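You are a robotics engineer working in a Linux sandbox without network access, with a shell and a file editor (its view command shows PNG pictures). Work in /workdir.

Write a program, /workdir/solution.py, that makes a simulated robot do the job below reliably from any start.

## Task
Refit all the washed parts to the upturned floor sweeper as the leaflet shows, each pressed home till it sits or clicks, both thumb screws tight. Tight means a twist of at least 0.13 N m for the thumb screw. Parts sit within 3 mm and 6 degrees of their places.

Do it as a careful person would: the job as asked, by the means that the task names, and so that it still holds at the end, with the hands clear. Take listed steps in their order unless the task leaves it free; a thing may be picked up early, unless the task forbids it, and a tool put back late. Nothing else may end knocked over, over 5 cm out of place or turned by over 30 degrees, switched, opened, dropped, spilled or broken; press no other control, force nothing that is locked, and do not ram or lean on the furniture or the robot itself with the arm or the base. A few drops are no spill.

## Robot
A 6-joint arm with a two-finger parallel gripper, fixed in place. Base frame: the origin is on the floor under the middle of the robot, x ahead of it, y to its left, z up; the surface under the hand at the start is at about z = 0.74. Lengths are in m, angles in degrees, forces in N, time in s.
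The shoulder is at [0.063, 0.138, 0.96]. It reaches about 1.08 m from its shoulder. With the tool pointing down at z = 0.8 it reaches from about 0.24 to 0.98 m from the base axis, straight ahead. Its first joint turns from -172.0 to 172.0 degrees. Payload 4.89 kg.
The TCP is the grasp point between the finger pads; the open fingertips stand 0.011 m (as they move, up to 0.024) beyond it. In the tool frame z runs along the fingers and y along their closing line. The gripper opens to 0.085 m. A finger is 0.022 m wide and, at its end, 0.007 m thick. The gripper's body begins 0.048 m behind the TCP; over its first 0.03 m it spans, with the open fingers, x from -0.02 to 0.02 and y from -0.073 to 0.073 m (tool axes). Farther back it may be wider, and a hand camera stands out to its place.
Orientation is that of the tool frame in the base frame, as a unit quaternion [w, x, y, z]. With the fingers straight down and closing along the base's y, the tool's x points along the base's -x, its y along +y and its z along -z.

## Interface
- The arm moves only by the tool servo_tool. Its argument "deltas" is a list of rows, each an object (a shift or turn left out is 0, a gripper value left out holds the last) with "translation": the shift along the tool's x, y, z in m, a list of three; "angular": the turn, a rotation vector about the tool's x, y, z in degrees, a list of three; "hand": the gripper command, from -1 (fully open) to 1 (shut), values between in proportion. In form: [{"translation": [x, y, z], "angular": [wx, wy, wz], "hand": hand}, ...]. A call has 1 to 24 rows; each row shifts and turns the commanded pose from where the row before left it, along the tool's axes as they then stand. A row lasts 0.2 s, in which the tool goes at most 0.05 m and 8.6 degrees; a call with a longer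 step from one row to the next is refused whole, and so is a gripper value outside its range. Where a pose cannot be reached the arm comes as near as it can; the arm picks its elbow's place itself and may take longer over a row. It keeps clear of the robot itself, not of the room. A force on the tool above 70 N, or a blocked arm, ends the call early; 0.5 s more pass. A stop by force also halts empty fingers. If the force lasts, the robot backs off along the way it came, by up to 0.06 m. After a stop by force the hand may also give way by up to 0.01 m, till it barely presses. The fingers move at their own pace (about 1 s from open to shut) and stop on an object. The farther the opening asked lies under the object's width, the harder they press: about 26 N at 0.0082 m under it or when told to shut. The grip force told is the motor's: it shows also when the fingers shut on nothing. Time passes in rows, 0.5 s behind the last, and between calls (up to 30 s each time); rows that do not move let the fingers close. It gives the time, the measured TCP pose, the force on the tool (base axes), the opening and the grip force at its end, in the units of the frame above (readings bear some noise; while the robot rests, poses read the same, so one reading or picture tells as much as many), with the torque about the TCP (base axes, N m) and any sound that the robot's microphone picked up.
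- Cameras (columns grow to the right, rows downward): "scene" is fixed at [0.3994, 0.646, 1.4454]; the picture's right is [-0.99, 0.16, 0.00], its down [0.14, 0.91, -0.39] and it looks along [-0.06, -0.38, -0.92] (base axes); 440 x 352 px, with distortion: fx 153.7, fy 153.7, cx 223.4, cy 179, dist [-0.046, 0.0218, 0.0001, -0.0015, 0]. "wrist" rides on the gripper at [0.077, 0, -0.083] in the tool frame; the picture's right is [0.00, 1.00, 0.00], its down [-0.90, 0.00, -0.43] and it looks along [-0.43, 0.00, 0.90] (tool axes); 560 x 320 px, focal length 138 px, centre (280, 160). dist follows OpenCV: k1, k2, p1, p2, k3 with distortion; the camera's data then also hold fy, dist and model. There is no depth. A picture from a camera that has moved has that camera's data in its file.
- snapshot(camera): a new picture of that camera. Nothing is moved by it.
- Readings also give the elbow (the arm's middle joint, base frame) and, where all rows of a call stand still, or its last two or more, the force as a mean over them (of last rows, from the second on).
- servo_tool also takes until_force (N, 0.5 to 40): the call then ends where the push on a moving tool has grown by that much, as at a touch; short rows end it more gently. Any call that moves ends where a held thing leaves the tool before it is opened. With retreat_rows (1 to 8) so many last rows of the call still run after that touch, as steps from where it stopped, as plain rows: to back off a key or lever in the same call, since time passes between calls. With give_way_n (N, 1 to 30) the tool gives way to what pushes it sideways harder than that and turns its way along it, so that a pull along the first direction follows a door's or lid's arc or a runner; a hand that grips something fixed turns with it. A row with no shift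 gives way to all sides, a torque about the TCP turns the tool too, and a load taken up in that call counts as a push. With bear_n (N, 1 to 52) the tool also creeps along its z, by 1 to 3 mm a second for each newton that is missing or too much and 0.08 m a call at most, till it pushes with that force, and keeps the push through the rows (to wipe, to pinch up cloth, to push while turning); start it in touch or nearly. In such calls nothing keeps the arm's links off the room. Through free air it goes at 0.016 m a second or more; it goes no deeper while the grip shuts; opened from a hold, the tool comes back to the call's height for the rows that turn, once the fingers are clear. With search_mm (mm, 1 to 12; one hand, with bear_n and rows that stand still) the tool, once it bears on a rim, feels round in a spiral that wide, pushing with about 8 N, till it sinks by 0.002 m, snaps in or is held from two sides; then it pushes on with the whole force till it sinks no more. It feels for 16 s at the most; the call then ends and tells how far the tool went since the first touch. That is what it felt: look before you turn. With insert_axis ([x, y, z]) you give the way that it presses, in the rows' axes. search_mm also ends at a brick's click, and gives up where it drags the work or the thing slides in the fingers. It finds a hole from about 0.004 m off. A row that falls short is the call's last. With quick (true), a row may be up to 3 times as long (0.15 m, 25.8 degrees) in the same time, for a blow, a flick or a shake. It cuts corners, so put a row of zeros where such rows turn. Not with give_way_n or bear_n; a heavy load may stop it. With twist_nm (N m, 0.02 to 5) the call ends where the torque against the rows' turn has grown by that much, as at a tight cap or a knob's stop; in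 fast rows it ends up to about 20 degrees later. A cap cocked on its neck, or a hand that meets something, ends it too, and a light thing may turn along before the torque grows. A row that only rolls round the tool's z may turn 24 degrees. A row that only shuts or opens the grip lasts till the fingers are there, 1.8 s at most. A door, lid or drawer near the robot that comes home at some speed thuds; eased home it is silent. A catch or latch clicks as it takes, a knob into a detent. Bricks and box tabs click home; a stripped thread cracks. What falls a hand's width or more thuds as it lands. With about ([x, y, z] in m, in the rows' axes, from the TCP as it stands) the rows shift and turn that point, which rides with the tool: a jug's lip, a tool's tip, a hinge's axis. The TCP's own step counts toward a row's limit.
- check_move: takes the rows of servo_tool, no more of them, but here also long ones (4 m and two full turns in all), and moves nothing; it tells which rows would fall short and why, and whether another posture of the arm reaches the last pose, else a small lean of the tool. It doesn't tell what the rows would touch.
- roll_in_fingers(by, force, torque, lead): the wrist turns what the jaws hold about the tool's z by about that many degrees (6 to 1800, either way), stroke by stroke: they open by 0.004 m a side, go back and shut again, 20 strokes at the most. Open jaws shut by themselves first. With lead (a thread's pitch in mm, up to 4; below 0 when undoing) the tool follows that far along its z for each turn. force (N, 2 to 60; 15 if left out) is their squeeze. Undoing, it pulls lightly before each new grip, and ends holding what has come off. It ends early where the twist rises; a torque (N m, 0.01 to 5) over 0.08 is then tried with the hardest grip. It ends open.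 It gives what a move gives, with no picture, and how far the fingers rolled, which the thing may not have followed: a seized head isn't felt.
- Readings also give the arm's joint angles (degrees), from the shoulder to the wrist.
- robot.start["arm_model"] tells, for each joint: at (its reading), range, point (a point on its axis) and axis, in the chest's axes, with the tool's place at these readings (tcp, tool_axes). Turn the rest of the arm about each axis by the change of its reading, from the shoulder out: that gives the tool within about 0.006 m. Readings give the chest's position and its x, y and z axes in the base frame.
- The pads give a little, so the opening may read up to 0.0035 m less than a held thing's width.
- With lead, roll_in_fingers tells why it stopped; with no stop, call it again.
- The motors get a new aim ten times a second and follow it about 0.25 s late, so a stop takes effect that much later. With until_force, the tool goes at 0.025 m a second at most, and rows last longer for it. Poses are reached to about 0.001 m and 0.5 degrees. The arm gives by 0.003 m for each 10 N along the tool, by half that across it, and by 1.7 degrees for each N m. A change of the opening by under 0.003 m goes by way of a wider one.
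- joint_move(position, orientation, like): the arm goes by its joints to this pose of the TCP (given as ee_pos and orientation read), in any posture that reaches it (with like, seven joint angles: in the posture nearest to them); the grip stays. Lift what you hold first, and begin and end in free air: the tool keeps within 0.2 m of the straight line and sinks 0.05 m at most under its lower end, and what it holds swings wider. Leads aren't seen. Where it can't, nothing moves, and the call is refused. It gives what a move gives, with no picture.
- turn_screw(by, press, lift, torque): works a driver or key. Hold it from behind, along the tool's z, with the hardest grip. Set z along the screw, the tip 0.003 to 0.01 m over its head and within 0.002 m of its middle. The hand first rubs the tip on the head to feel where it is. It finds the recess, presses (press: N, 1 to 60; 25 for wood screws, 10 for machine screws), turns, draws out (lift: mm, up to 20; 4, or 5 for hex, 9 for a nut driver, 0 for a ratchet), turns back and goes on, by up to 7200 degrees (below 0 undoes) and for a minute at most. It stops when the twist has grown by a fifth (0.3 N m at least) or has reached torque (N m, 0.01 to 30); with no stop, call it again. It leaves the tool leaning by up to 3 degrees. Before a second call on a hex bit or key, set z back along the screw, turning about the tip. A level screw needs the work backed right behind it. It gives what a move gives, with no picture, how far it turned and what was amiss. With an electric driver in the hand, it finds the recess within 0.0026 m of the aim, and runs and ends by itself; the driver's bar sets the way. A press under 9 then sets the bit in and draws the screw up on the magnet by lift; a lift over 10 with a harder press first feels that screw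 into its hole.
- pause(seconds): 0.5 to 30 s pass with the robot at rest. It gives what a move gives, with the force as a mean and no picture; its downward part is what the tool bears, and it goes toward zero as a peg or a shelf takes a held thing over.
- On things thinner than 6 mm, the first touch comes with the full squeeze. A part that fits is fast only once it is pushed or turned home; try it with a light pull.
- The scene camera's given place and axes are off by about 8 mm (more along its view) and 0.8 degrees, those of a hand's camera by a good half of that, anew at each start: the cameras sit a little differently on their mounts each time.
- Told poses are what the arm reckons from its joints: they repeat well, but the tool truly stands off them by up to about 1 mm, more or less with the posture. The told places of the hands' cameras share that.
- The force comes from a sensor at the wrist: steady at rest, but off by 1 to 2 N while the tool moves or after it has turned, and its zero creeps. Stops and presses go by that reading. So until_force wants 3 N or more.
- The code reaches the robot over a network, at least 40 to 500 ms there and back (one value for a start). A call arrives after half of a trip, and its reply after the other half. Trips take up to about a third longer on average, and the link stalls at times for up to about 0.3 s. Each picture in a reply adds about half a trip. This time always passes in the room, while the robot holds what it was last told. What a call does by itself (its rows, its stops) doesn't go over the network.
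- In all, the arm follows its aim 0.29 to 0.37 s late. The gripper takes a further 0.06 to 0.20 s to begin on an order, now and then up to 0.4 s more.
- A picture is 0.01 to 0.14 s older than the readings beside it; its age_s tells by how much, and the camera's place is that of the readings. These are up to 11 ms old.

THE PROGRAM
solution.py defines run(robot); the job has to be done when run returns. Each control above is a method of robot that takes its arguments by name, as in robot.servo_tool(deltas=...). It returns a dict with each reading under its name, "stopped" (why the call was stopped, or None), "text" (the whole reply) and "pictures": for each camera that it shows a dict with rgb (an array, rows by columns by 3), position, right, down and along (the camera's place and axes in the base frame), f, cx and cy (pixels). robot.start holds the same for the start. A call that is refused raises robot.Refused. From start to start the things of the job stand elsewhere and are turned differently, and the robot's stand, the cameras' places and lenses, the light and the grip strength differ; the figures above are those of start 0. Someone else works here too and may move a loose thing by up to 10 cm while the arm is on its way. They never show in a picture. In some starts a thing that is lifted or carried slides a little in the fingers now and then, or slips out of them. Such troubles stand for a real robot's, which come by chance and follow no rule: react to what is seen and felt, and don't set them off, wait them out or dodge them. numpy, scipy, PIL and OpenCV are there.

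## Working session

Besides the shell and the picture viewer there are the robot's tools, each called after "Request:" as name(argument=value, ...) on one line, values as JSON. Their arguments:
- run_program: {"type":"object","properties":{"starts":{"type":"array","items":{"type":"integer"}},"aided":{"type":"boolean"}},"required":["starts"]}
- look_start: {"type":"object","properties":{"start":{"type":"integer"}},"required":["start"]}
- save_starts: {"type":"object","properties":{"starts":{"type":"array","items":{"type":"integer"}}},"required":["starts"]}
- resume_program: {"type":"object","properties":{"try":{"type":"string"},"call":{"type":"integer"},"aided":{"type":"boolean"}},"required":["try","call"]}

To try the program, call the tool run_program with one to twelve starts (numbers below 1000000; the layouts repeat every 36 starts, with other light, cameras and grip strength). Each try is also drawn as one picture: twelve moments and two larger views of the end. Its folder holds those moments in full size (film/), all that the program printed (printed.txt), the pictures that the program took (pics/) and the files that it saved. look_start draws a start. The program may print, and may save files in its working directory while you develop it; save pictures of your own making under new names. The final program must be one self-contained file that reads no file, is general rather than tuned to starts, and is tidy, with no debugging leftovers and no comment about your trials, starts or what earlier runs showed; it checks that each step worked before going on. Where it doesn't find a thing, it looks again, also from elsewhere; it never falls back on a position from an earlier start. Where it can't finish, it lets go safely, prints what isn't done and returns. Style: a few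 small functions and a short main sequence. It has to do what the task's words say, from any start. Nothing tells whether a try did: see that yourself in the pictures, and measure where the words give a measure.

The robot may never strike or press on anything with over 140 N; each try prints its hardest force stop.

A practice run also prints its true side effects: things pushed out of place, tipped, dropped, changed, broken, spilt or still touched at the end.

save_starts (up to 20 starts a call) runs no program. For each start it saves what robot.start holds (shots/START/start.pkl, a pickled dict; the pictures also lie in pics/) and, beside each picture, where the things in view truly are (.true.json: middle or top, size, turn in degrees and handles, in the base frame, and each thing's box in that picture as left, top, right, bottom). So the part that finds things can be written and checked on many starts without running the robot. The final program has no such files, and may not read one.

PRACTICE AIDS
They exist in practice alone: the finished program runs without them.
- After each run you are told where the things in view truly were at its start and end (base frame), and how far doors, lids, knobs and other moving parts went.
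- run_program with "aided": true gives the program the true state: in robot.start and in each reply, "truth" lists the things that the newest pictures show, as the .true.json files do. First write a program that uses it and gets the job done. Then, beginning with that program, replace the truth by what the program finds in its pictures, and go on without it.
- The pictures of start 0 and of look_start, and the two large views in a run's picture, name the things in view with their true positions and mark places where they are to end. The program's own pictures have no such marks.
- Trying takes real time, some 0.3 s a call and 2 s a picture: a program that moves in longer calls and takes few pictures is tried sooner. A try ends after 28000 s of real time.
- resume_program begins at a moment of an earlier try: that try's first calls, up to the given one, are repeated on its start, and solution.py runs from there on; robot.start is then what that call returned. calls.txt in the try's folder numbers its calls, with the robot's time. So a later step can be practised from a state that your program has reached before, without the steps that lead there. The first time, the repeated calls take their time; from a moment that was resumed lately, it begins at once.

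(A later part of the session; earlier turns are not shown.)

View /workdir/tmp/m0.png

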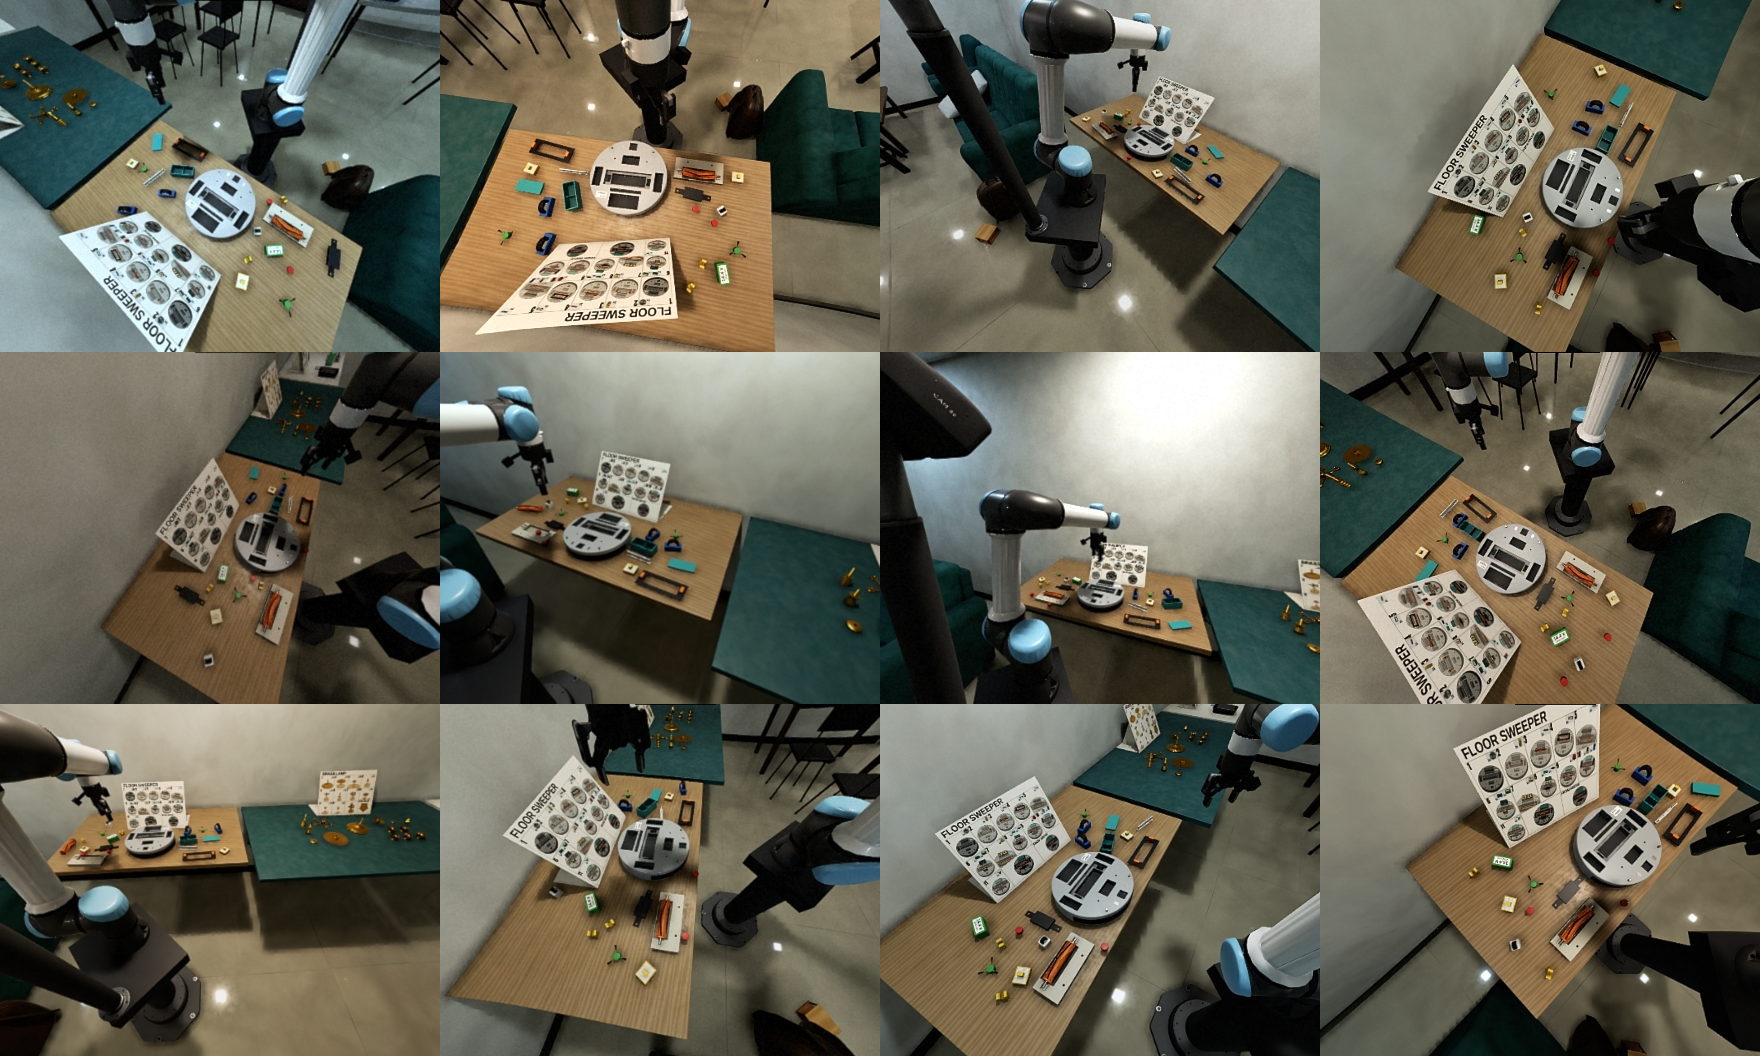

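View /workdir/tmp/m1.png

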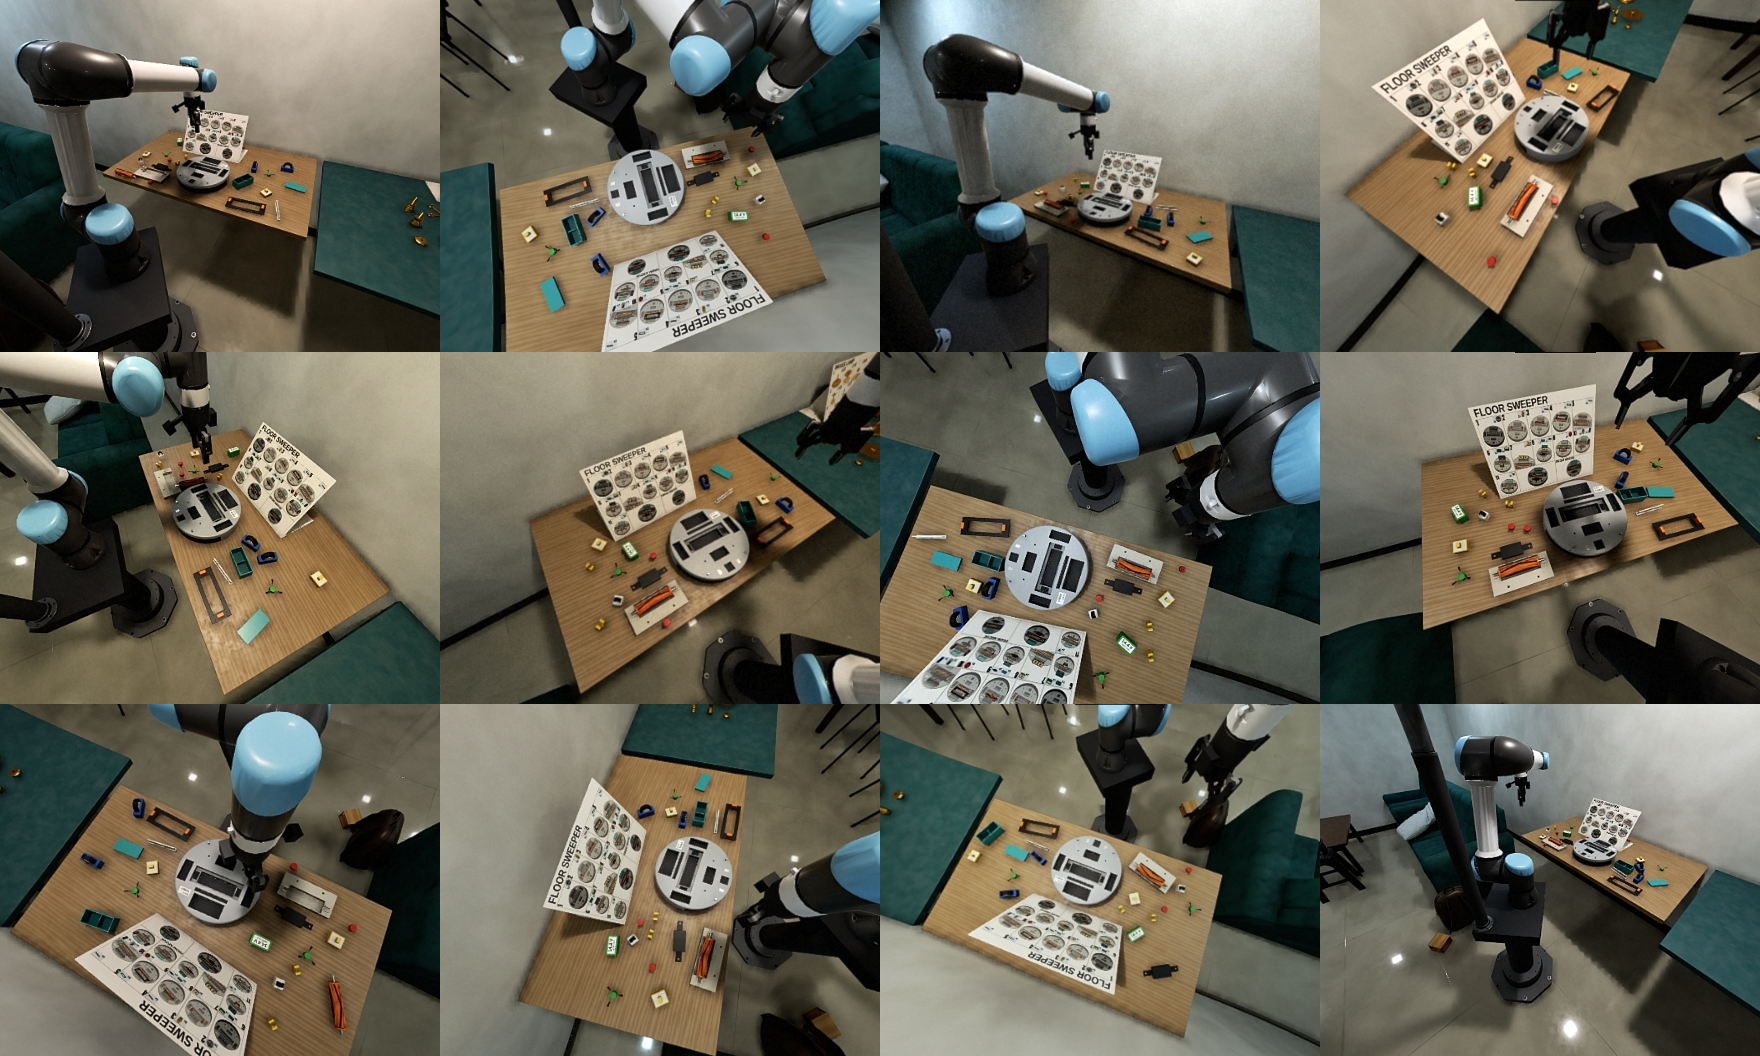

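View /workdir/tmp/m2.png

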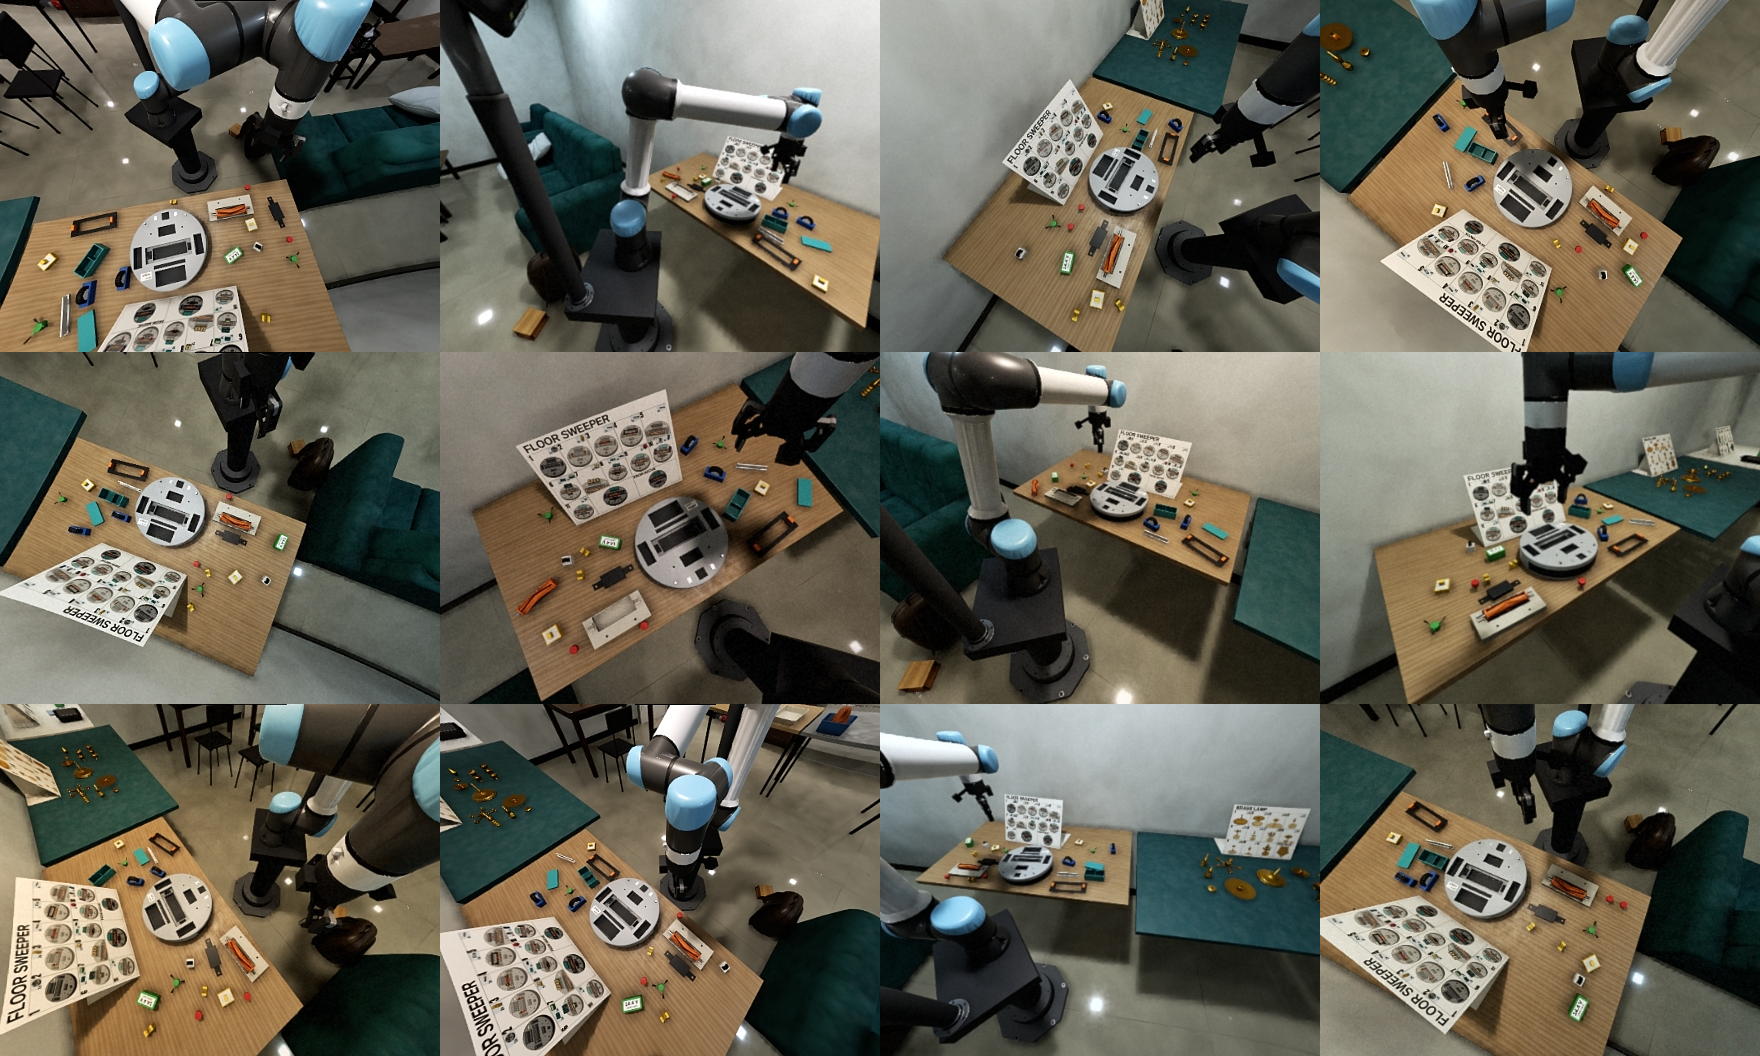

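```bash
cd /workdir && cat > tmp/tri.py <<'E'
import pickle,numpy as np,cv2
s=pickle.load(open('shots/1/start.pkl','rb'))
def ray(p,u,v):
    K=np.array([[p['f'],0,p['cx']],[0,p.get('fy',p['f']),p['cy']],[0,0,1]])
    x=cv2.undistortPoints(np.array([[[u,v]]],float),K,np.array(p.get('dist',[0,0,0,0,0.])))[0,0]
    d=p['right']*x[0]+p['down']*x[1]+p['along'];return p['position'],d/np.linalg.norm(d)
def tri(rs):
    A=sum(np.eye(3)-np.outer(d,d) for o,d in rs);b=sum((np.eye(3)-np.outer(d,d))@o for o,d in rs);return np.linalg.solve(A,b)
S,W=s['pictures']['scene'],s['pictures']['wrist']
for a,b in [((355,733),(885,718)),((690,714),(1105,513)),((712,953),(1497,830))]:
    print(tri([ray(S,a[0]/3,a[1]/3),ray(W,b[0]/3,b[1]/3)]))
E
python3 tmp/tri.py
```

```text
[0.75274265 0.45746605 0.75389527]
[0.40090167 0.68846    0.75485424]
[0.48667707 0.81358184 1.0118019 ]
```

```bash
cd /workdir && mkdir -p dev && cat > dev/base0.py <<'E'
import numpy as np, pickle, time, os
from scipy.spatial.transform import Rotation as Rot
def rot(q): return Rot.from_quat([q[1],q[2],q[3],q[0]]).as_matrix()
def Rz(a): return Rot.from_euler('z',a,degrees=True).as_matrix()
DOWN=np.diag([-1.,1,-1])
def down(yaw): return Rz(yaw)@DOWN
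class Arm:
    def __init__(s,robot):
        s.r=robot; s.last=robot.start; s.shots=[]
    @property
    def p(s): return np.array(s.last['ee_pos'])
    @property
    def R(s): return rot(s.last['orientation'])
    def go(s,p,R=None,hand=None,step=0.045,**kw):
        p=np.array(p,float)
        p0,R0=s.p,s.R
        R=R0 if R is None else R
        w=Rot.from_matrix(R0.T@R).as_rotvec()
        n=int(max(1,np.ceil(np.linalg.norm(p-p0)/step),np.ceil(np.degrees(np.linalg.norm(w))/8)))
        rows=[]
        for i in range(n):
            Ri=R0@Rot.from_rotvec(w*i/n).as_matrix()
            row={'translation':(Ri.T@(p-p0)/n).tolist(),'angular':np.degrees(w/n).tolist()}
            if hand is not None: row['hand']=hand
            rows.append(row)
        for i in range(0,n,24):
            s.last=s.r.servo_tool(deltas=rows[i:i+24],**kw)
            if s.last['stopped']: print('STOP',s.last['stopped']); break
        return s.last
    def shot(s,cam='wrist',tag=''):
        r=s.r.snapshot(camera=cam)
        d=dict(r['pictures'][cam]); d['tag']=tag; d['p']=s.p; d['R']=s.R; d['truth']=r.get('truth'); d['w']=s.last['grip_width']
        s.shots.append(d); return r
    def save(s): pickle.dump(s.shots,open('shots.pkl','wb'))
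E
cat dev/base0.py > solution.py; cat >> solution.py <<'E'
def run(robot):
    print(os.getcwd(), os.cpu_count())
    a=Arm(robot)
    c=np.array([0.62,0.635,0.883]); u=np.array([0.835,-0.55,0]); n=np.array([-0.55*.866,-0.835*.866,0.5]); v=np.cross(n,u)
    t=time.time()
    r=a.go([0.33,0.36,1.05],down(56))
    print(time.time()-t, r.keys(), r['text'], list(r['pictures'].keys()))
    t=time.time()
    r=a.shot(); print(time.time()-t,r.keys(), r['text']); print(r.get('truth'))
    z=-n; y=-u; x=np.cross(y,z); R=np.array([x,y,z]).T
    R2=R@Rot.from_euler('y',25,degrees=True).as_matrix()
    def cam_at(q,R): return q-R@np.array([0.077,0,-0.083])
    r=a.go(cam_at(c+n*0.16,R2),R2); print(r['text']); a.shot()
    for dv in (0.07,0.0,-0.05):
        for du in (-0.13,0,0.13):
            tgt=cam_at(c+n*0.14+u*du+v*dv,R2)
            r=a.go(tgt,R2); print(tgt,r['ee_pos'],r['force']); a.shot()
    a.go([0.33,0.36,1.05],down(56))
    a.save()
E
```

```text
(no output)
```

Request:
run_program(starts=[1], aided=true)

```text
start 1: the program ran to its end; ended at 26 s after 23 calls; force stops 0; side effects: none; picture: runs/004_start1/film.png
truly, at the start (base frame, m): floor sweeper body middle [0.394, 0.401, 0.776], turned -43.0 degrees; roller bearing middle [0.447, 0.856, 0.754], turned 102.0 degrees; roller bearing middle [0.364, 0.823, 0.754], turned 119.0 degrees; brush roller middle [0.16, 0.556, 0.762], turned -45.0 degrees; battery pack middle [0.329, 0.889, 0.758], turned -120.0 degrees; battery cover middle [0.228, 0.605, 0.747], turned -51.0 degrees; pleated filter middle [0.709, 0.109, 0.757], turned 124.0 degrees; pleated filter middle [0.038, 0.662, 0.757], turned -46.0 degrees; wheel unit middle [0.724, 0.3, 0.769], turned -42.0 degrees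; corner brush middle [0.228, 0.864, 0.751], turned -46.0 degrees; thumb screw middle [0.238, 0.74, 0.756], turned -120.0 degrees; wheel unit middle [0.789, 0.423, 0.769], turned -54.0 degrees; corner brush middle [0.898, 0.302, 0.751], turned -103.0 degrees; thumb screw middle [0.262, 0.656, 0.756], turned -117.0 degrees; roller guard middle [0.601, 0.083, 0.753], turned 127.0 degrees; wiper strip middle [0.567, 0.231, 0.753], turned -44.0 degrees
truly, at the end (base frame, m): floor sweeper body middle [0.394, 0.401, 0.776], turned -43.0 degrees; roller bearing middle [0.447, 0.856, 0.754], turned 102.0 degrees; roller bearing middle [0.364, 0.823, 0.754], turned 119.0 degrees; brush roller middle [0.16, 0.556, 0.762], turned -45.0 degrees; battery pack middle [0.329, 0.889, 0.758], turned -120.0 degrees; battery cover middle [0.228, 0.605, 0.747], turned -51.0 degrees; pleated filter middle [0.709, 0.109, 0.757], turned 124.0 degrees; pleated filter middle [0.038, 0.662, 0.757], turned -46.0 degrees; wheel unit middle [0.724, 0.3, 0.769], turned -42.0 degrees; corner brush middle [0.228, 0.864, 0.751], turned -46.0 degrees; thumb screw middle [0.238, 0.74, 0.756], turned -120.0 degrees; wheel unit middle [0.789, 0.423, 0.769], turned -54.0 degrees; corner brush middle [0.898, 0.302, 0.751], turned -103.0 degrees; thumb screw middle [0.262, 0.656, 0.756], turned -117.0 degrees; roller guard middle [0.601, 0.083, 0.753], turned 127.0 degrees; wiper strip middle [0.567, 0.231, 0.753], turned -44.0 degrees
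109, 0.757], 'size': [0.049, 0.042, 0.035], 'yaw': 124.0, 'tilt': 0, 'foot_top_z': [0.74, 0.775]}, {'name': 'pleated filter', 'centre': [0.038, 0.662, 0.757], 'size': [0.049, 0.042, 0.035], 'yaw': -46.0, 'tilt': 0, 'foot_top_z': [0.74, 0.775]}, {'name': 'wheel unit', 'centre': [0.724, 0.3, 0.769], 'size': [0.031, 0.075, 0.059], 'yaw': -42.0, 'tilt': 0, 'foot_top_z': [0.74, 0.799]}, {'name': 'corner brush', 'centre': [0.228, 0.864, 0.751], 'size': [0.06, 0.052, 0.021], 'yaw': -46.0, 'tilt': 0, 'foot_top_z': [0.74, 0.761]}, {'name': 'thumb screw', 'centre': [0.238, 0.74, 0.756], 'size': [0.024, 0.024, 0.032], 'yaw': -120.0, 'tilt': 0, 'foot_top_z': [0.74, 0.772]}, {'name': 'wheel unit', 'centre': [0.789, 0.423, 0.769], 'size': [0.031, 0.075, 0.059], 'yaw': -54.0, 'tilt': 0, 'foot_top_z': [0.74, 0.799]}, {'name': 'corner brush', 'centre': [0.898, 0.302, 0.751], 'size': [0.06, 0.052, 0.021], 'yaw': -103.0, 'tilt': 0, 'foot_top_z': [0.74, 0.761]}, {'name': 'thumb screw', 'centre': [0.262, 0.656, 0.756], 'size': [0.024, 0.024, 0.032], 'yaw': -117.0, 'tilt': 0, 'foot_top_z': [0.74, 0.772]}, {'name': 'roller guard', 'centre': [0.601, 0.083, 0.753], 'size': [0.192, 0.072, 0.026], 'yaw': 127.0, 'tilt': 0, 'foot_top_z': [0.74, 0.766]}, {'name': 'wiper strip', 'centre': [0.567, 0.231, 0.753], 'size': [0.118, 0.012, 0.026], 'yaw': -44.0, 'tilt': 0, 'foot_top_z': [0.74, 0.766]}]
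clock: 5.0
ee_pos: [0.6055, 0.6117, 0.9395]
orientation: [0.262, -0.451, 0.841, 0.141]
force: [0.7, 0.3, 0.4]
moment: [-0.05, 0.13, -0.08]
grip_width: 0.0851
gripper_force: 0.0
joint angles: [35.3, 37.3, 0.0, 85.7, 155.8, 78.1, -17.6]
elbow: [0.266, 0.1549, 1.298]
joints allow a turn about the tool's z of: [190.0, -150.0]
chest position: [0.0001, -0.0001, 0.96]
chest axes: [[1.0, 0.0, 0.0], [0.0, 1.0, 0.0], [0.0, 0.0, 1.0]]
[0.52489135 0.72690641 0.98976995] [0.5239, 0.7267, 0.9898] [1.6, 0.0, -0.2]
[0.63344135 0.65540641 0.98976995] [0.6341, 0.6555, 0.9897] [0.7, 0.4, -0.2]
[0.74199135 0.58390641 0.98976995] [0.7414, 0.5834, 0.9904] [0.8, 0.6, 0.4]
[0.50564135 0.69768141 0.92916662] [0.5068, 0.698, 0.9279] [0.9, 0.2, -0.1]
[0.61419135 0.62618141 0.92916662] [0.6145, 0.6266, 0.9287] [0.3, 0.0, 0.0]
[0.72274135 0.55468141 0.92916662] [0.7226, 0.5541, 0.929] [0.7, 0.5, 0.0]
[0.49189135 0.67680641 0.88587853] [0.4922, 0.6777, 0.8846] [0.4, 0.0, -0.2]
[0.60044135 0.60530641 0.88587853] [0.6, 0.6048, 0.8865] [1.2, 0.2, -0.4]
[0.70899135 0.53380641 0.88587853] [0.7088, 0.5346, 0.886] [1.0, -0.4, 0.1]
```

```bash
cd /workdir; ls runs/004_start1 runs/004_start1/*/; head -c 2500 runs/004_start1/printed.txt; head -5 runs/004_start1/calls.txt | cut -c1-300
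```

```text
runs/004_start1:
calls.txt
film
film.png
pics
printed.txt
shots.pkl
solution.py

runs/004_start1/film/:
00_0s.png
01_0s.png
02_5s.png
03_5s.png
04_10s.png
05_10s.png
06_16s.png
07_16s.png
08_22s.png
09_22s.png
10_26s.png
11_26s.png

runs/004_start1/pics/:
000_scene.json
000_scene.png
000_wrist.json
000_wrist.png
002_wrist.json
002_wrist.png
005_wrist.json
005_wrist.png
007_wrist.json
007_wrist.png
009_wrist.json
009_wrist.png
012_wrist.json
012_wrist.png
014_wrist.json
014_wrist.png
016_wrist.json
016_wrist.png
019_wrist.json
019_wrist.png
021_wrist.json
021_wrist.png
023_wrist.json
023_wrist.png
026_wrist.json
026_wrist.png
/workdir/runs/004_start1 2
0.5683512687683105 dict_keys(['stopped', 'text', 'clock', 'ee_pos', 'orientation', 'force', 'moment', 'grip_width', 'gripper_force', 'joint angles', 'elbow', "joints allow a turn about the tool's z of", 'chest position', 'chest axes', 'truth', 'pictures']) clock: 2.2
ee_pos: [0.3298, 0.36, 1.0501]
orientation: [-0.002, -0.47, 0.883, 0.001]
force: [-0.9, -1.0, 1.0]
moment: [0.16, -0.11, -0.12]
grip_width: 0.0851
gripper_force: 0.0
joint angles: [35.8, -7.0, 0.0, 110.1, 103.0, 89.9, -20.2]
elbow: [0.014, -0.0239, 1.382]
joints allow a turn about the tool's z of: [190.0, -150.0]
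chest position: [0.0, -0.0001, 0.96]
chest axes: [[1.0, 0.0, 0.0], [0.0, 1.0, 0.0], [0.0, 0.0, 1.0]] []
0.9888761043548584 dict_keys(['stopped', 'text', 'taken', 'truth', 'pictures']) taken
[{'name': 'floor sweeper body', 'centre': [0.394, 0.401, 0.776], 'size': [0.3, 0.3, 0.072], 'yaw': -43.0, 'tilt': 0, 'foot_top_z': [0.74, 0.812]}, {'name': 'roller bearing', 'centre': [0.447, 0.856, 0.754], 'size': [0.016, 0.028, 0.028], 'yaw': 102.0, 'tilt': 0, 'foot_top_z': [0.74, 0.768]}, {'name': 'roller bearing', 'centre': [0.364, 0.823, 0.754], 'size': [0.016, 0.028, 0.028], 'yaw': 119.0, 'tilt': 0, 'foot_top_z': [0.74, 0.768]}, {'name': 'brush roller', 'centre': [0.16, 0.556, 0.762], 'size': [0.172, 0.034, 0.034], 'yaw': -45.0, 'tilt': 0, 'foot_top_z': [0.745, 0.779]}, {'name': 'battery pack', 'centre': [0.329, 0.889, 0.758], 'size': [0.068, 0.037, 0.037], 'yaw': -120.0, 'tilt': 0, 'foot_top_z': [0.74, 0.777]}, {'name': 'battery cover', 'centre': [0.228, 0.605, 0.747], 'size': [0.148, 0.045, 0.015], 'yaw': -51.0, 'tilt': 0, 'foot_top_z': [0.74, 0.755]}, {'name': 'pleated filter', 'centre': [0.709, 0.109, 0.757], 'size': [0.049, 0.042, 0.035], 'yaw': 124.0, 'tilt': 0, 'foot_top_z': [0.74, 0.775]}, {'name': 'pleated filter', 'centre': [0.038, 0.662, 0.757], 'size': [0.049, 0.042, 0.035], 'yaw': -46.0, 'tilt': 0, 'foot_top_z': [0.74, 0.775]}, {'name': 'wheel unit', 'centre': [0.724, 0.3, 0.769], 'size': [0.031, 0.075, 0.059], 'yaw': -42.0, 'tilt': 0, 'foot_top_z': [0.74, 0.799]}, {'name': 'corner brush', 'centre': [0.228, 0.864, 0.751], 'size': [0.06, 0.052, 0.021], 'yaw': -46.0, 'tilt': 0, 'foot_top_z': [0.74, 0.761]}, {'name': 'thumb screw', 'centre': [0.238, 0.74, 0.756], 'size': [0.024, 0.024, 0.032], 'yaw': -120.0, 'tilt': 0, 'foot_top_z': [0.74, 0.772]}, {'name': 'wheel unit',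 'centre': [0.789, 0.423, 0.769], 'size': [0.031, 0.075, 0.059], 'yaw': -54.0, 'tilt': 1 2.2 s servo_tool
2 2.3 s snapshot
3 5.0 s servo_tool
4 5.2 s snapshot
5 6.9 s servo_tool
```

```bash
cd /workdir && cat > tmp/leaf.py <<'E'
import pickle,numpy as np,cv2
S=pickle.load(open('runs/004_start1/shots.pkl','rb'))
c=np.array([0.62,0.635,0.883]); u=np.array([0.835,-0.55,0]); n=np.array([-0.55*.866,-0.835*.866,0.5]); v=np.cross(n,u)
k=4000
U,V=np.meshgrid(np.arange(-0.225*k,0.225*k)/k,-np.arange(-0.165*k,0.165*k)/k)
P=c+U[...,None]*u+V[...,None]*v
for i,s in enumerate(S[1:]):
    d=P-s['position'];z=d@s['along']
    x=(d@s['right']/z*s['f']+s['cx']).astype('f4');y=(d@s['down']/z*s['f']+s['cy']).astype('f4')
    cv2.imwrite(f'tmp/leaf{i}.png',cv2.remap(s['rgb'][...,::-1].copy(),x,y,cv2.INTER_CUBIC))
E
python3 tmp/leaf.py
```

```text
(no output)
```

View /workdir/tmp/leaf8.png

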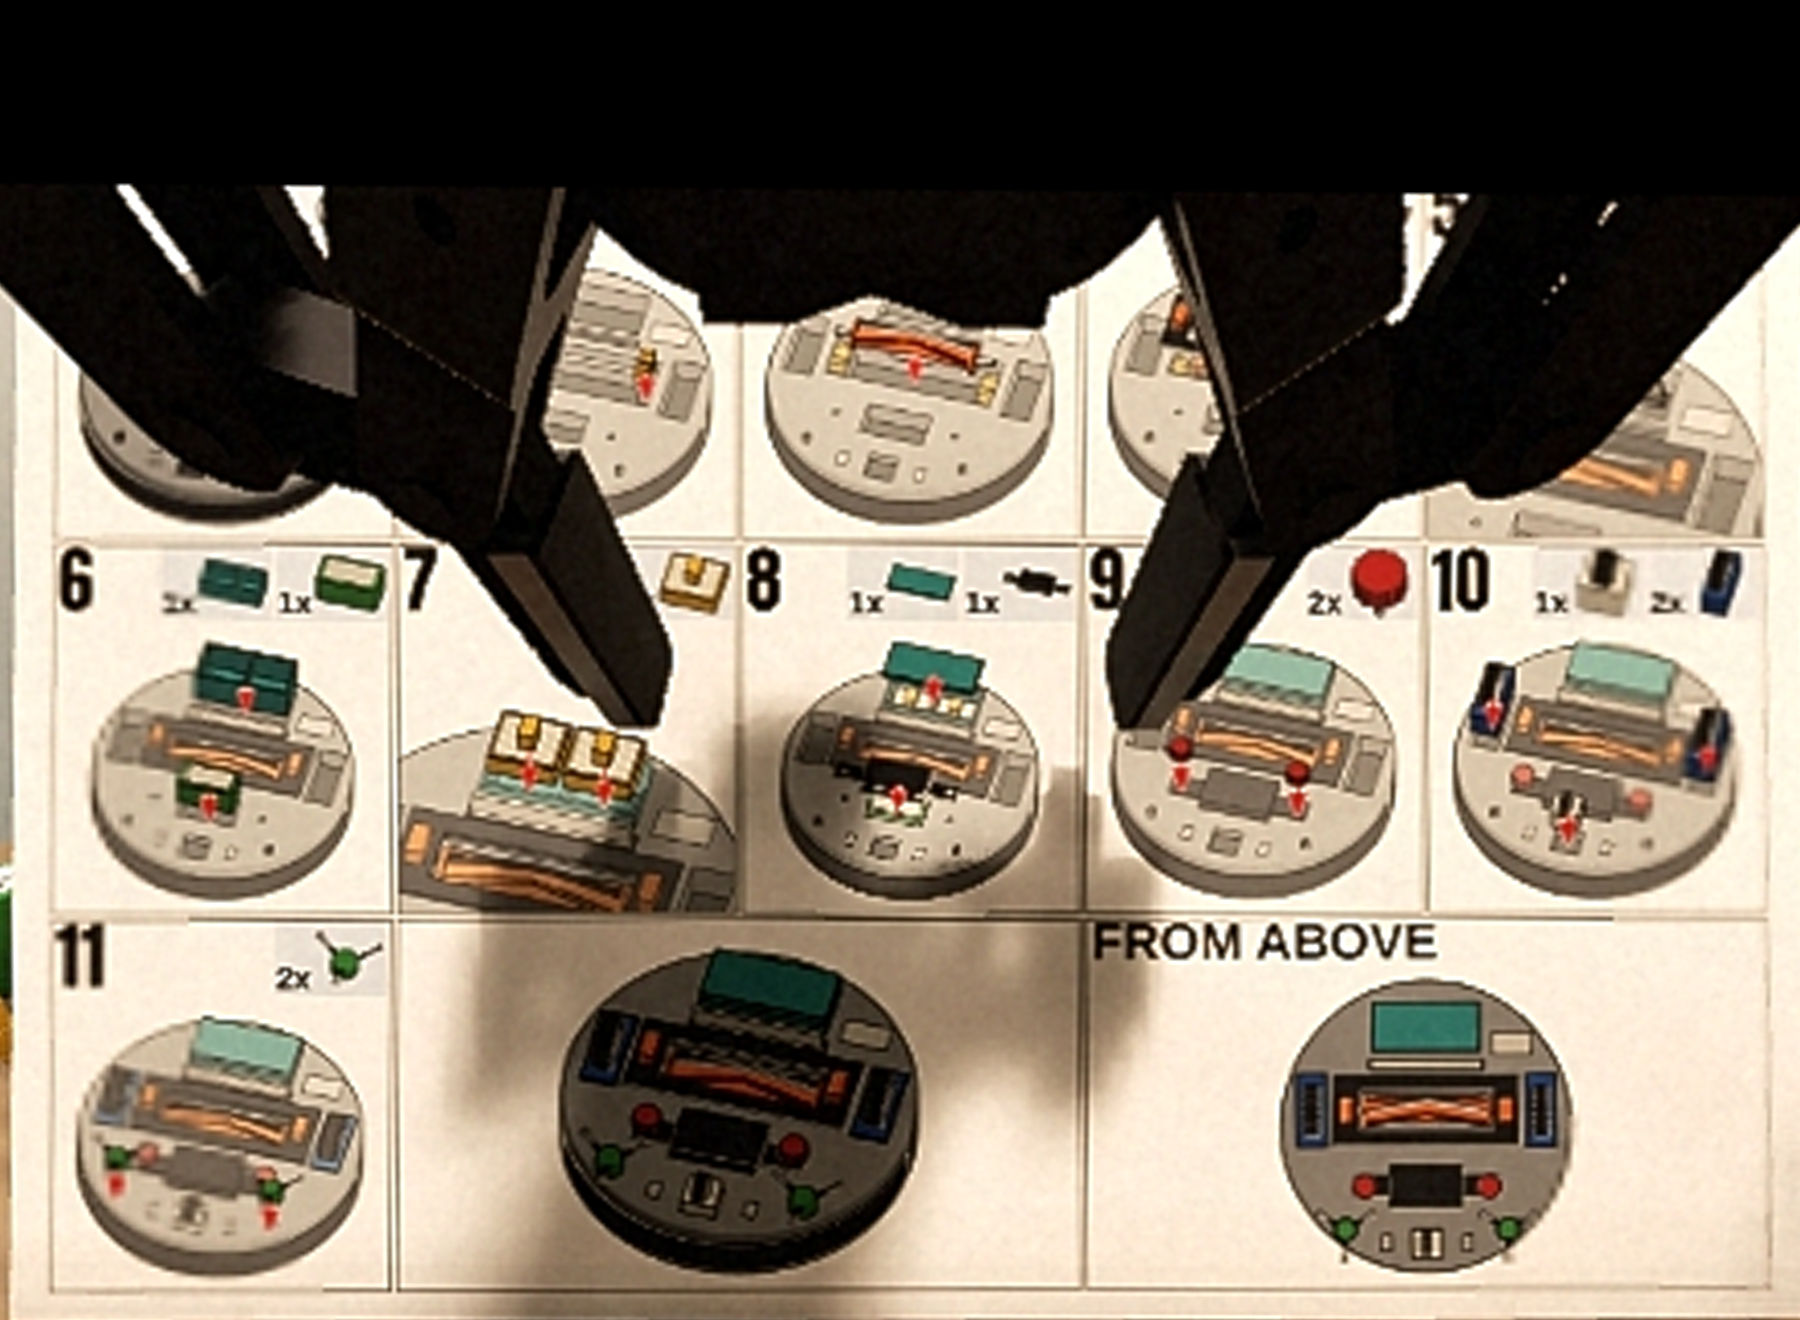

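```bash
cd /workdir && python3 -c "
import cv2,numpy as np
a=[cv2.imread(f'tmp/leaf{i}.png') for i in (1,2,3)]
o=np.hstack([a[0][:560,:640],a[1][:560,640:1160],a[2][:560,1160:]])
cv2.imwrite('tmp/o.png',o)"
```

```text
(no output)
```

View /workdir/tmp/o.png

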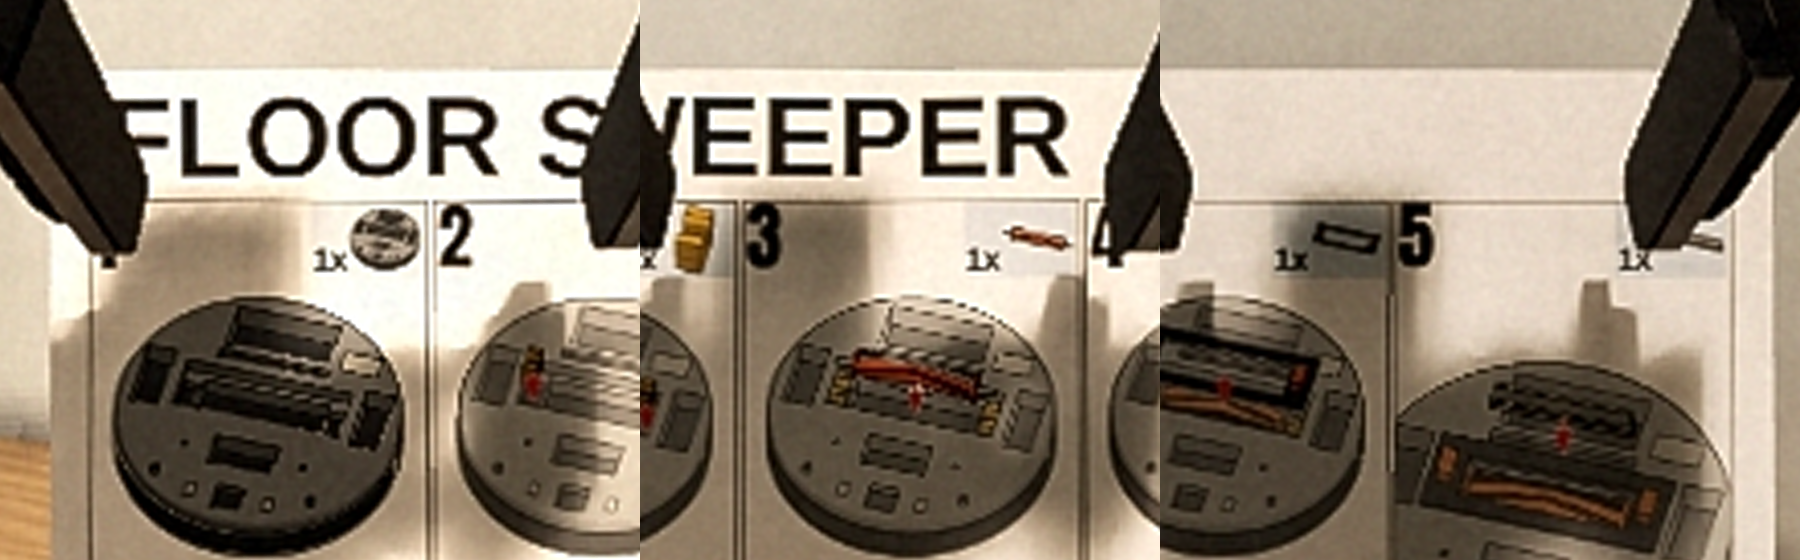

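```bash
cd /workdir
cat >> tmp/tri.py <<'E'
for n,a,z in [('cup',(396,587),.775),('lid',(270,560),.753),('caster',(846,632),.775)]:
    o,d=ray(S,a[0]/3,a[1]/3);print(n,o+d*(z-o[2])/d[2])
for n,a,z in [('cup',(790,665),.765),('lid',(697,715),.753),('caster',(1235,290),.765)]:
    o,d=ray(W,a[0]/3,a[1]/3);print(n,o+d*(z-o[2])/d[2])
E
python3 tmp/tri.py
```

```text
[0.75274265 0.45746605 0.75389527]
[0.40090167 0.68846    0.75485424]
[0.48667707 0.81358184 1.0118019 ]
cup [0.61314463 0.33211579 0.775     ]
lid [0.74470293 0.18180771 0.753     ]
caster [0.17816883 0.73015607 0.775     ]
cup [0.62864165 0.32563817 0.765     ]
lid [0.74633759 0.18105998 0.753     ]
caster [0.17758568 0.73003029 0.765     ]
```

```bash
cd /workdir && cat dev/base0.py > solution.py; cat >> solution.py <<'E'
CAM=np.array([0.077,0,-0.083])
c=np.array([0.62,0.635,0.883]); u=np.array([0.835,-0.55,0]); n=np.array([-0.55*.866,-0.835*.866,0.5]); v=np.cross(n,u)
def leaf_d(q):
    d=q-c; return np.linalg.norm([max(abs(d@u)-0.21,0),max(abs(d@v)-0.15,0),max(d@n,0)])
def clear(p,R):
    for q,r in [((0,0.04,0),.025),((0,-0.04,0),.025),((0,0,-.06),.08),((0.077,0,-.09),.07),((0,0,-.15),.07),((0,0,-.25),.17)]:
        if leaf_d(p+R@np.array(q))<r+0.01: return False
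    return True
def view(t,yaw,tilt,dist,zc):
    R=down(yaw)@Rot.from_euler('y',-tilt,degrees=True).as_matrix()
    cam=np.array([t[0],t[1],zc])-Rz(yaw)[:,0]*dist
    return cam-R@CAM,R
def ok(a,p,R):
    w=Rot.from_matrix(a.R.T@R).as_rotvec(degrees=True)
    r=a.r.check_move(deltas=[{'translation':(a.R.T@(p-a.p)).tolist(),'angular':w.tolist()}])
    return r
def run(robot):
    a=Arm(robot)
    cur=[0.]
    def hop(p,yaw):
        a.go([*a.p[:2],0.89],down(cur[0])) if a.p[2]<0.88 else None
        k=int(abs(yaw-cur[0])//150+1); p0=a.p; p=np.array([p[0],p[1],0.89])
        for i in range(1,k+1): a.go(p0+(p-p0)*i/k,down(cur[0]+(yaw-cur[0])*i/k))
        cur[0]=yaw
    b=np.array([0.394,0.401])
    try:
        for yaw in (-133,-43,47,137):
            for z,dist,tilt in ((1.05,0.0,0),(0.95,0.0,-15),(0.925,0.07,0),(0.925,-0.03,0),(0.90,0.1,20)):
                p,R=view(b,yaw,tilt,dist,z)
                if not clear(p,R): continue
                if yaw!=cur[0]: hop(p,yaw)
                a.go(p,R); a.shot(tag='body')
        print(ok(a,np.array([1.3,0,0.8]),a.R))
        print(ok(a,np.array([0.5,0.2,0.9]),a.R)['text'])
        for name,t,y0 in [('guard',(0.601,0.083),127),('wiper',(0.567,0.231),-44),('lid',(0.745,0.181),-45),('cup',(0.617,0.33),60),('wheel',(0.724,0.3),-42),('cover',(0.228,0.605),-51),('roller',(0.16,0.556),-45),('filter',(0.038,0.662),-46),('caster',(0.178,0.73),0),('screw',(0.238,0.74),0),('brush',(0.228,0.864),-46),('battery',(0.329,0.889),-120),('bearing',(0.364,0.823),119)]:
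            j1=np.degrees(np.arctan2(t[1],t[0]-0.06))-12
            if name=='cover': hop((0.4,0.4),cur[0])
            for yaw in sorted((y0+90*k-j1+180)%360-180+j1 for k in range(4)):
                if abs(yaw-j1)>165: continue
                for tilt,dist,zc in ((10,0.0,0.893),(42,0.06,0.84)):
                    p,R=view(t,yaw,tilt,dist,zc)
                    if not clear(p,R) or not clear(np.array([p[0],p[1],0.89]),down(yaw)) or np.hypot(*(p-0.24*R[:,2])[:2]-[0.06,0])>0.87 or np.hypot(*p[:2]-[0.06,0])>0.88: continue
                    if yaw!=cur[0] or tilt==10: hop(p,yaw)
                    a.go(p,R); a.shot(tag=name)
    finally: a.save()
E
```

```text
(no output)
```

Request:
run_program(starts=[1])

```text
start 1: the program ran to its end; ended at 469 s after 307 calls; force stops 0; side effects: none; picture: runs/005_start1/film.png
truly, at the start (base frame, m): floor sweeper body middle [0.394, 0.401, 0.776], turned -43.0 degrees; roller bearing middle [0.447, 0.856, 0.754], turned 102.0 degrees; roller bearing middle [0.364, 0.823, 0.754], turned 119.0 degrees; brush roller middle [0.16, 0.556, 0.762], turned -45.0 degrees; battery pack middle [0.329, 0.889, 0.758], turned -120.0 degrees; battery cover middle [0.228, 0.605, 0.747], turned -51.0 degrees; pleated filter middle [0.709, 0.109, 0.757], turned 124.0 degrees; pleated filter middle [0.038, 0.662, 0.757], turned -46.0 degrees; wheel unit middle [0.724, 0.3, 0.769], turned -42.0 degrees; corner brush middle [0.228, 0.864, 0.751], turned -46.0 degrees; thumb screw middle [0.238, 0.74, 0.756], turned -120.0 degrees; wheel unit middle [0.789, 0.423, 0.769], turned -54.0 degrees; corner brush middle [0.898, 0.302, 0.751], turned -103.0 degrees; thumb screw middle [0.262, 0.656, 0.756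], turned -117.0 degrees; roller guard middle [0.601, 0.083, 0.753], turned 127.0 degrees; wiper strip middle [0.567, 0.231, 0.753], turned -44.0 degrees
truly, at the end (base frame, m): floor sweeper body middle [0.394, 0.401, 0.776], turned -43.0 degrees; roller bearing middle [0.447, 0.856, 0.754], turned 102.0 degrees; roller bearing middle [0.364, 0.823, 0.754], turned 119.0 degrees; brush roller middle [0.16, 0.556, 0.762], turned -45.0 degrees; battery pack middle [0.329, 0.889, 0.758], turned -120.0 degrees; battery cover middle [0.228, 0.605, 0.747], turned -51.0 degrees; pleated filter middle [0.709, 0.109, 0.757], turned 124.0 degrees; pleated filter middle [0.038, 0.662, 0.757], turned -46.0 degrees; wheel unit middle [0.724, 0.3, 0.769], turned -42.0 degrees; corner brush middle [0.228, 0.864, 0.751], turned -46.0 degrees; thumb screw middle [0.238, 0.74, 0.756], turned -120.0 degrees; wheel unit middle [0.789, 0.423, 0.769], turned -54.0 degrees; corner brush middle [0.898, 0.302, 0.751], turned -103.0 degrees; thumb screw middle [0.262, 0.656, 0.756], turned -117.0 degrees; roller guard middle [0.601, 0.083, 0.753], turned 127.0 degrees; wiper strip middle [0.567, 0.231, 0.753], turned -44.0 degrees
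{'stopped': None, 'text': 'would fall short: row 1 (row 1: joint 3 at its end (1 is at the shoulder); short by 0.429 m and 0.0 degrees; no clear posture reaches the last pose from here)', 'would fall short': 'row 1 (row 1: joint 3 at its end (1 is at the shoulder); short by 0.429 m and 0.0 degrees; no clear posture reaches the last pose from here)', 'pictures': {}}
every row is in reach
```

```bash
cd /workdir && cat > dev/sfm.py <<'E'
import pickle,numpy as np,cv2,sys,collections
from scipy.optimize import least_squares
from scipy.spatial.transform import Rotation as Rot
def calib(S):
    sift=cv2.SIFT_create(contrastThreshold=0.02,enable_precise_upscale=True)
    med=np.percentile(np.array([s['rgb'].mean(2) for s in S]),70,axis=0)
    mask=cv2.erode((med>60).astype('u1'),np.ones((13,13)))
    F=[sift.detectAndCompute(cv2.cvtColor(s['rgb'],cv2.COLOR_RGB2GRAY),mask) for s in S]
    C=[np.array([s['right'],s['down'],s['along']]).T for s in S]; P=[s['position'] for s in S]
    rows=[]
    bf=cv2.BFMatcher()
    for i in range(len(S)):
        for j in range(i):
            if np.linalg.norm(P[i]-P[j])>0.25 or np.linalg.norm(P[i]-P[j])<0.03: continue
            for m,n in bf.knnMatch(F[i][1],F[j][1],k=2):
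                if m.distance<0.65*n.distance: rows.append((i,j,*F[i][0][m.queryIdx].pt,*F[j][0][m.trainIdx].pt))
    rows=np.array(rows); C=np.array(C);P=np.array(P)
    def res(x,rows):
        dR=Rot.from_rotvec(x[3:6]).as_matrix(); out=[]
        for k,(a,b) in ((0,(2,3)),(1,(4,5))):
            i=rows[:,k].astype(int); f=138.1+x[6]
            d=np.c_[(rows[:,a]-280-x[7])/f,(rows[:,b]-160-x[8])/f]; d=d*(1+x[9]*(d**2).sum(1))[:,None]
            d=np.c_[d,np.ones(len(d))]@dR.T
            out.append((P[i]+C[i]@x[:3],np.einsum('nij,nj->ni',C[i],d)))
        (o1,d1),(o2,d2)=out; n=np.cross(d1,d2); nn=np.linalg.norm(n,axis=1)
        t1=(np.cross(o2-o1,d2)*n).sum(1)/nn**2; t2=(np.cross(o2-o1,d1)*n).sum(1)/nn**2
        return ((o2-o1)*n).sum(1)/nn/np.hypot(t1,t2)*138,o1+d1*t1[:,None]
    x=np.zeros(10); r,X=res(x,rows); rows=rows[(abs(r)<8)&(X[:,2]>0.7)&(X[:,2]<1.05)]
    for sc in (2,0.5,0.25):
        o=least_squares(lambda x:res(x,rows)[0],x,loss='cauchy',f_scale=sc,x_scale=[1e-3]*3+[1e-2]*3+[1,1,1,.01]); x=o.x
    r,X=res(x,rows)
    print(len(rows),np.median(abs(r)),np.round(x[:3]*1e3,2),np.round(np.degrees(x[3:6]),3),x[6:])
    print(collections.Counter(np.round(X[abs(r)<.3,2],3)).most_common(12))
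    return x
if __name__=='__main__':
    S=pickle.load(open(sys.argv[1],'rb')); print(collections.Counter(s['tag'] for s in S))
    s=S[3];print(s['R'].T@(s['position']-s['p']), s['R'].T@s['along'])
    np.save(sys.argv[1]+'.cal.npy',calib(S))
E
python3 dev/sfm.py runs/005_start1/shots.pkl
```

```text
Counter({'body': 20, 'guard': 8, 'wiper': 8, 'lid': 8, 'cup': 8, 'cover': 8, 'roller': 8, 'filter': 8, 'caster': 8, 'wheel': 7, 'screw': 7, 'brush': 2})
[ 7.65266378e-02 -6.73013372e-06 -8.29805017e-02] [-0.432159   -0.00095239  0.90183645]
3211 0.4075501023130495 [-2.31 -2.48  8.31] [-0.153 -0.123  0.043] [ 3.16603020e-01 -3.33348260e-01 -7.57731131e-01  1.19768406e-04]
[(np.float64(0.802), 41), (np.float64(0.778), 35), (np.float64(0.801), 33), (np.float64(0.789), 27), (np.float64(0.803), 26), (np.float64(0.771), 25), (np.float64(0.788), 24), (np.float64(0.783), 24), (np.float64(0.768), 24), (np.float64(0.74), 23), (np.float64(0.776), 23), (np.float64(0.78), 23)]
```

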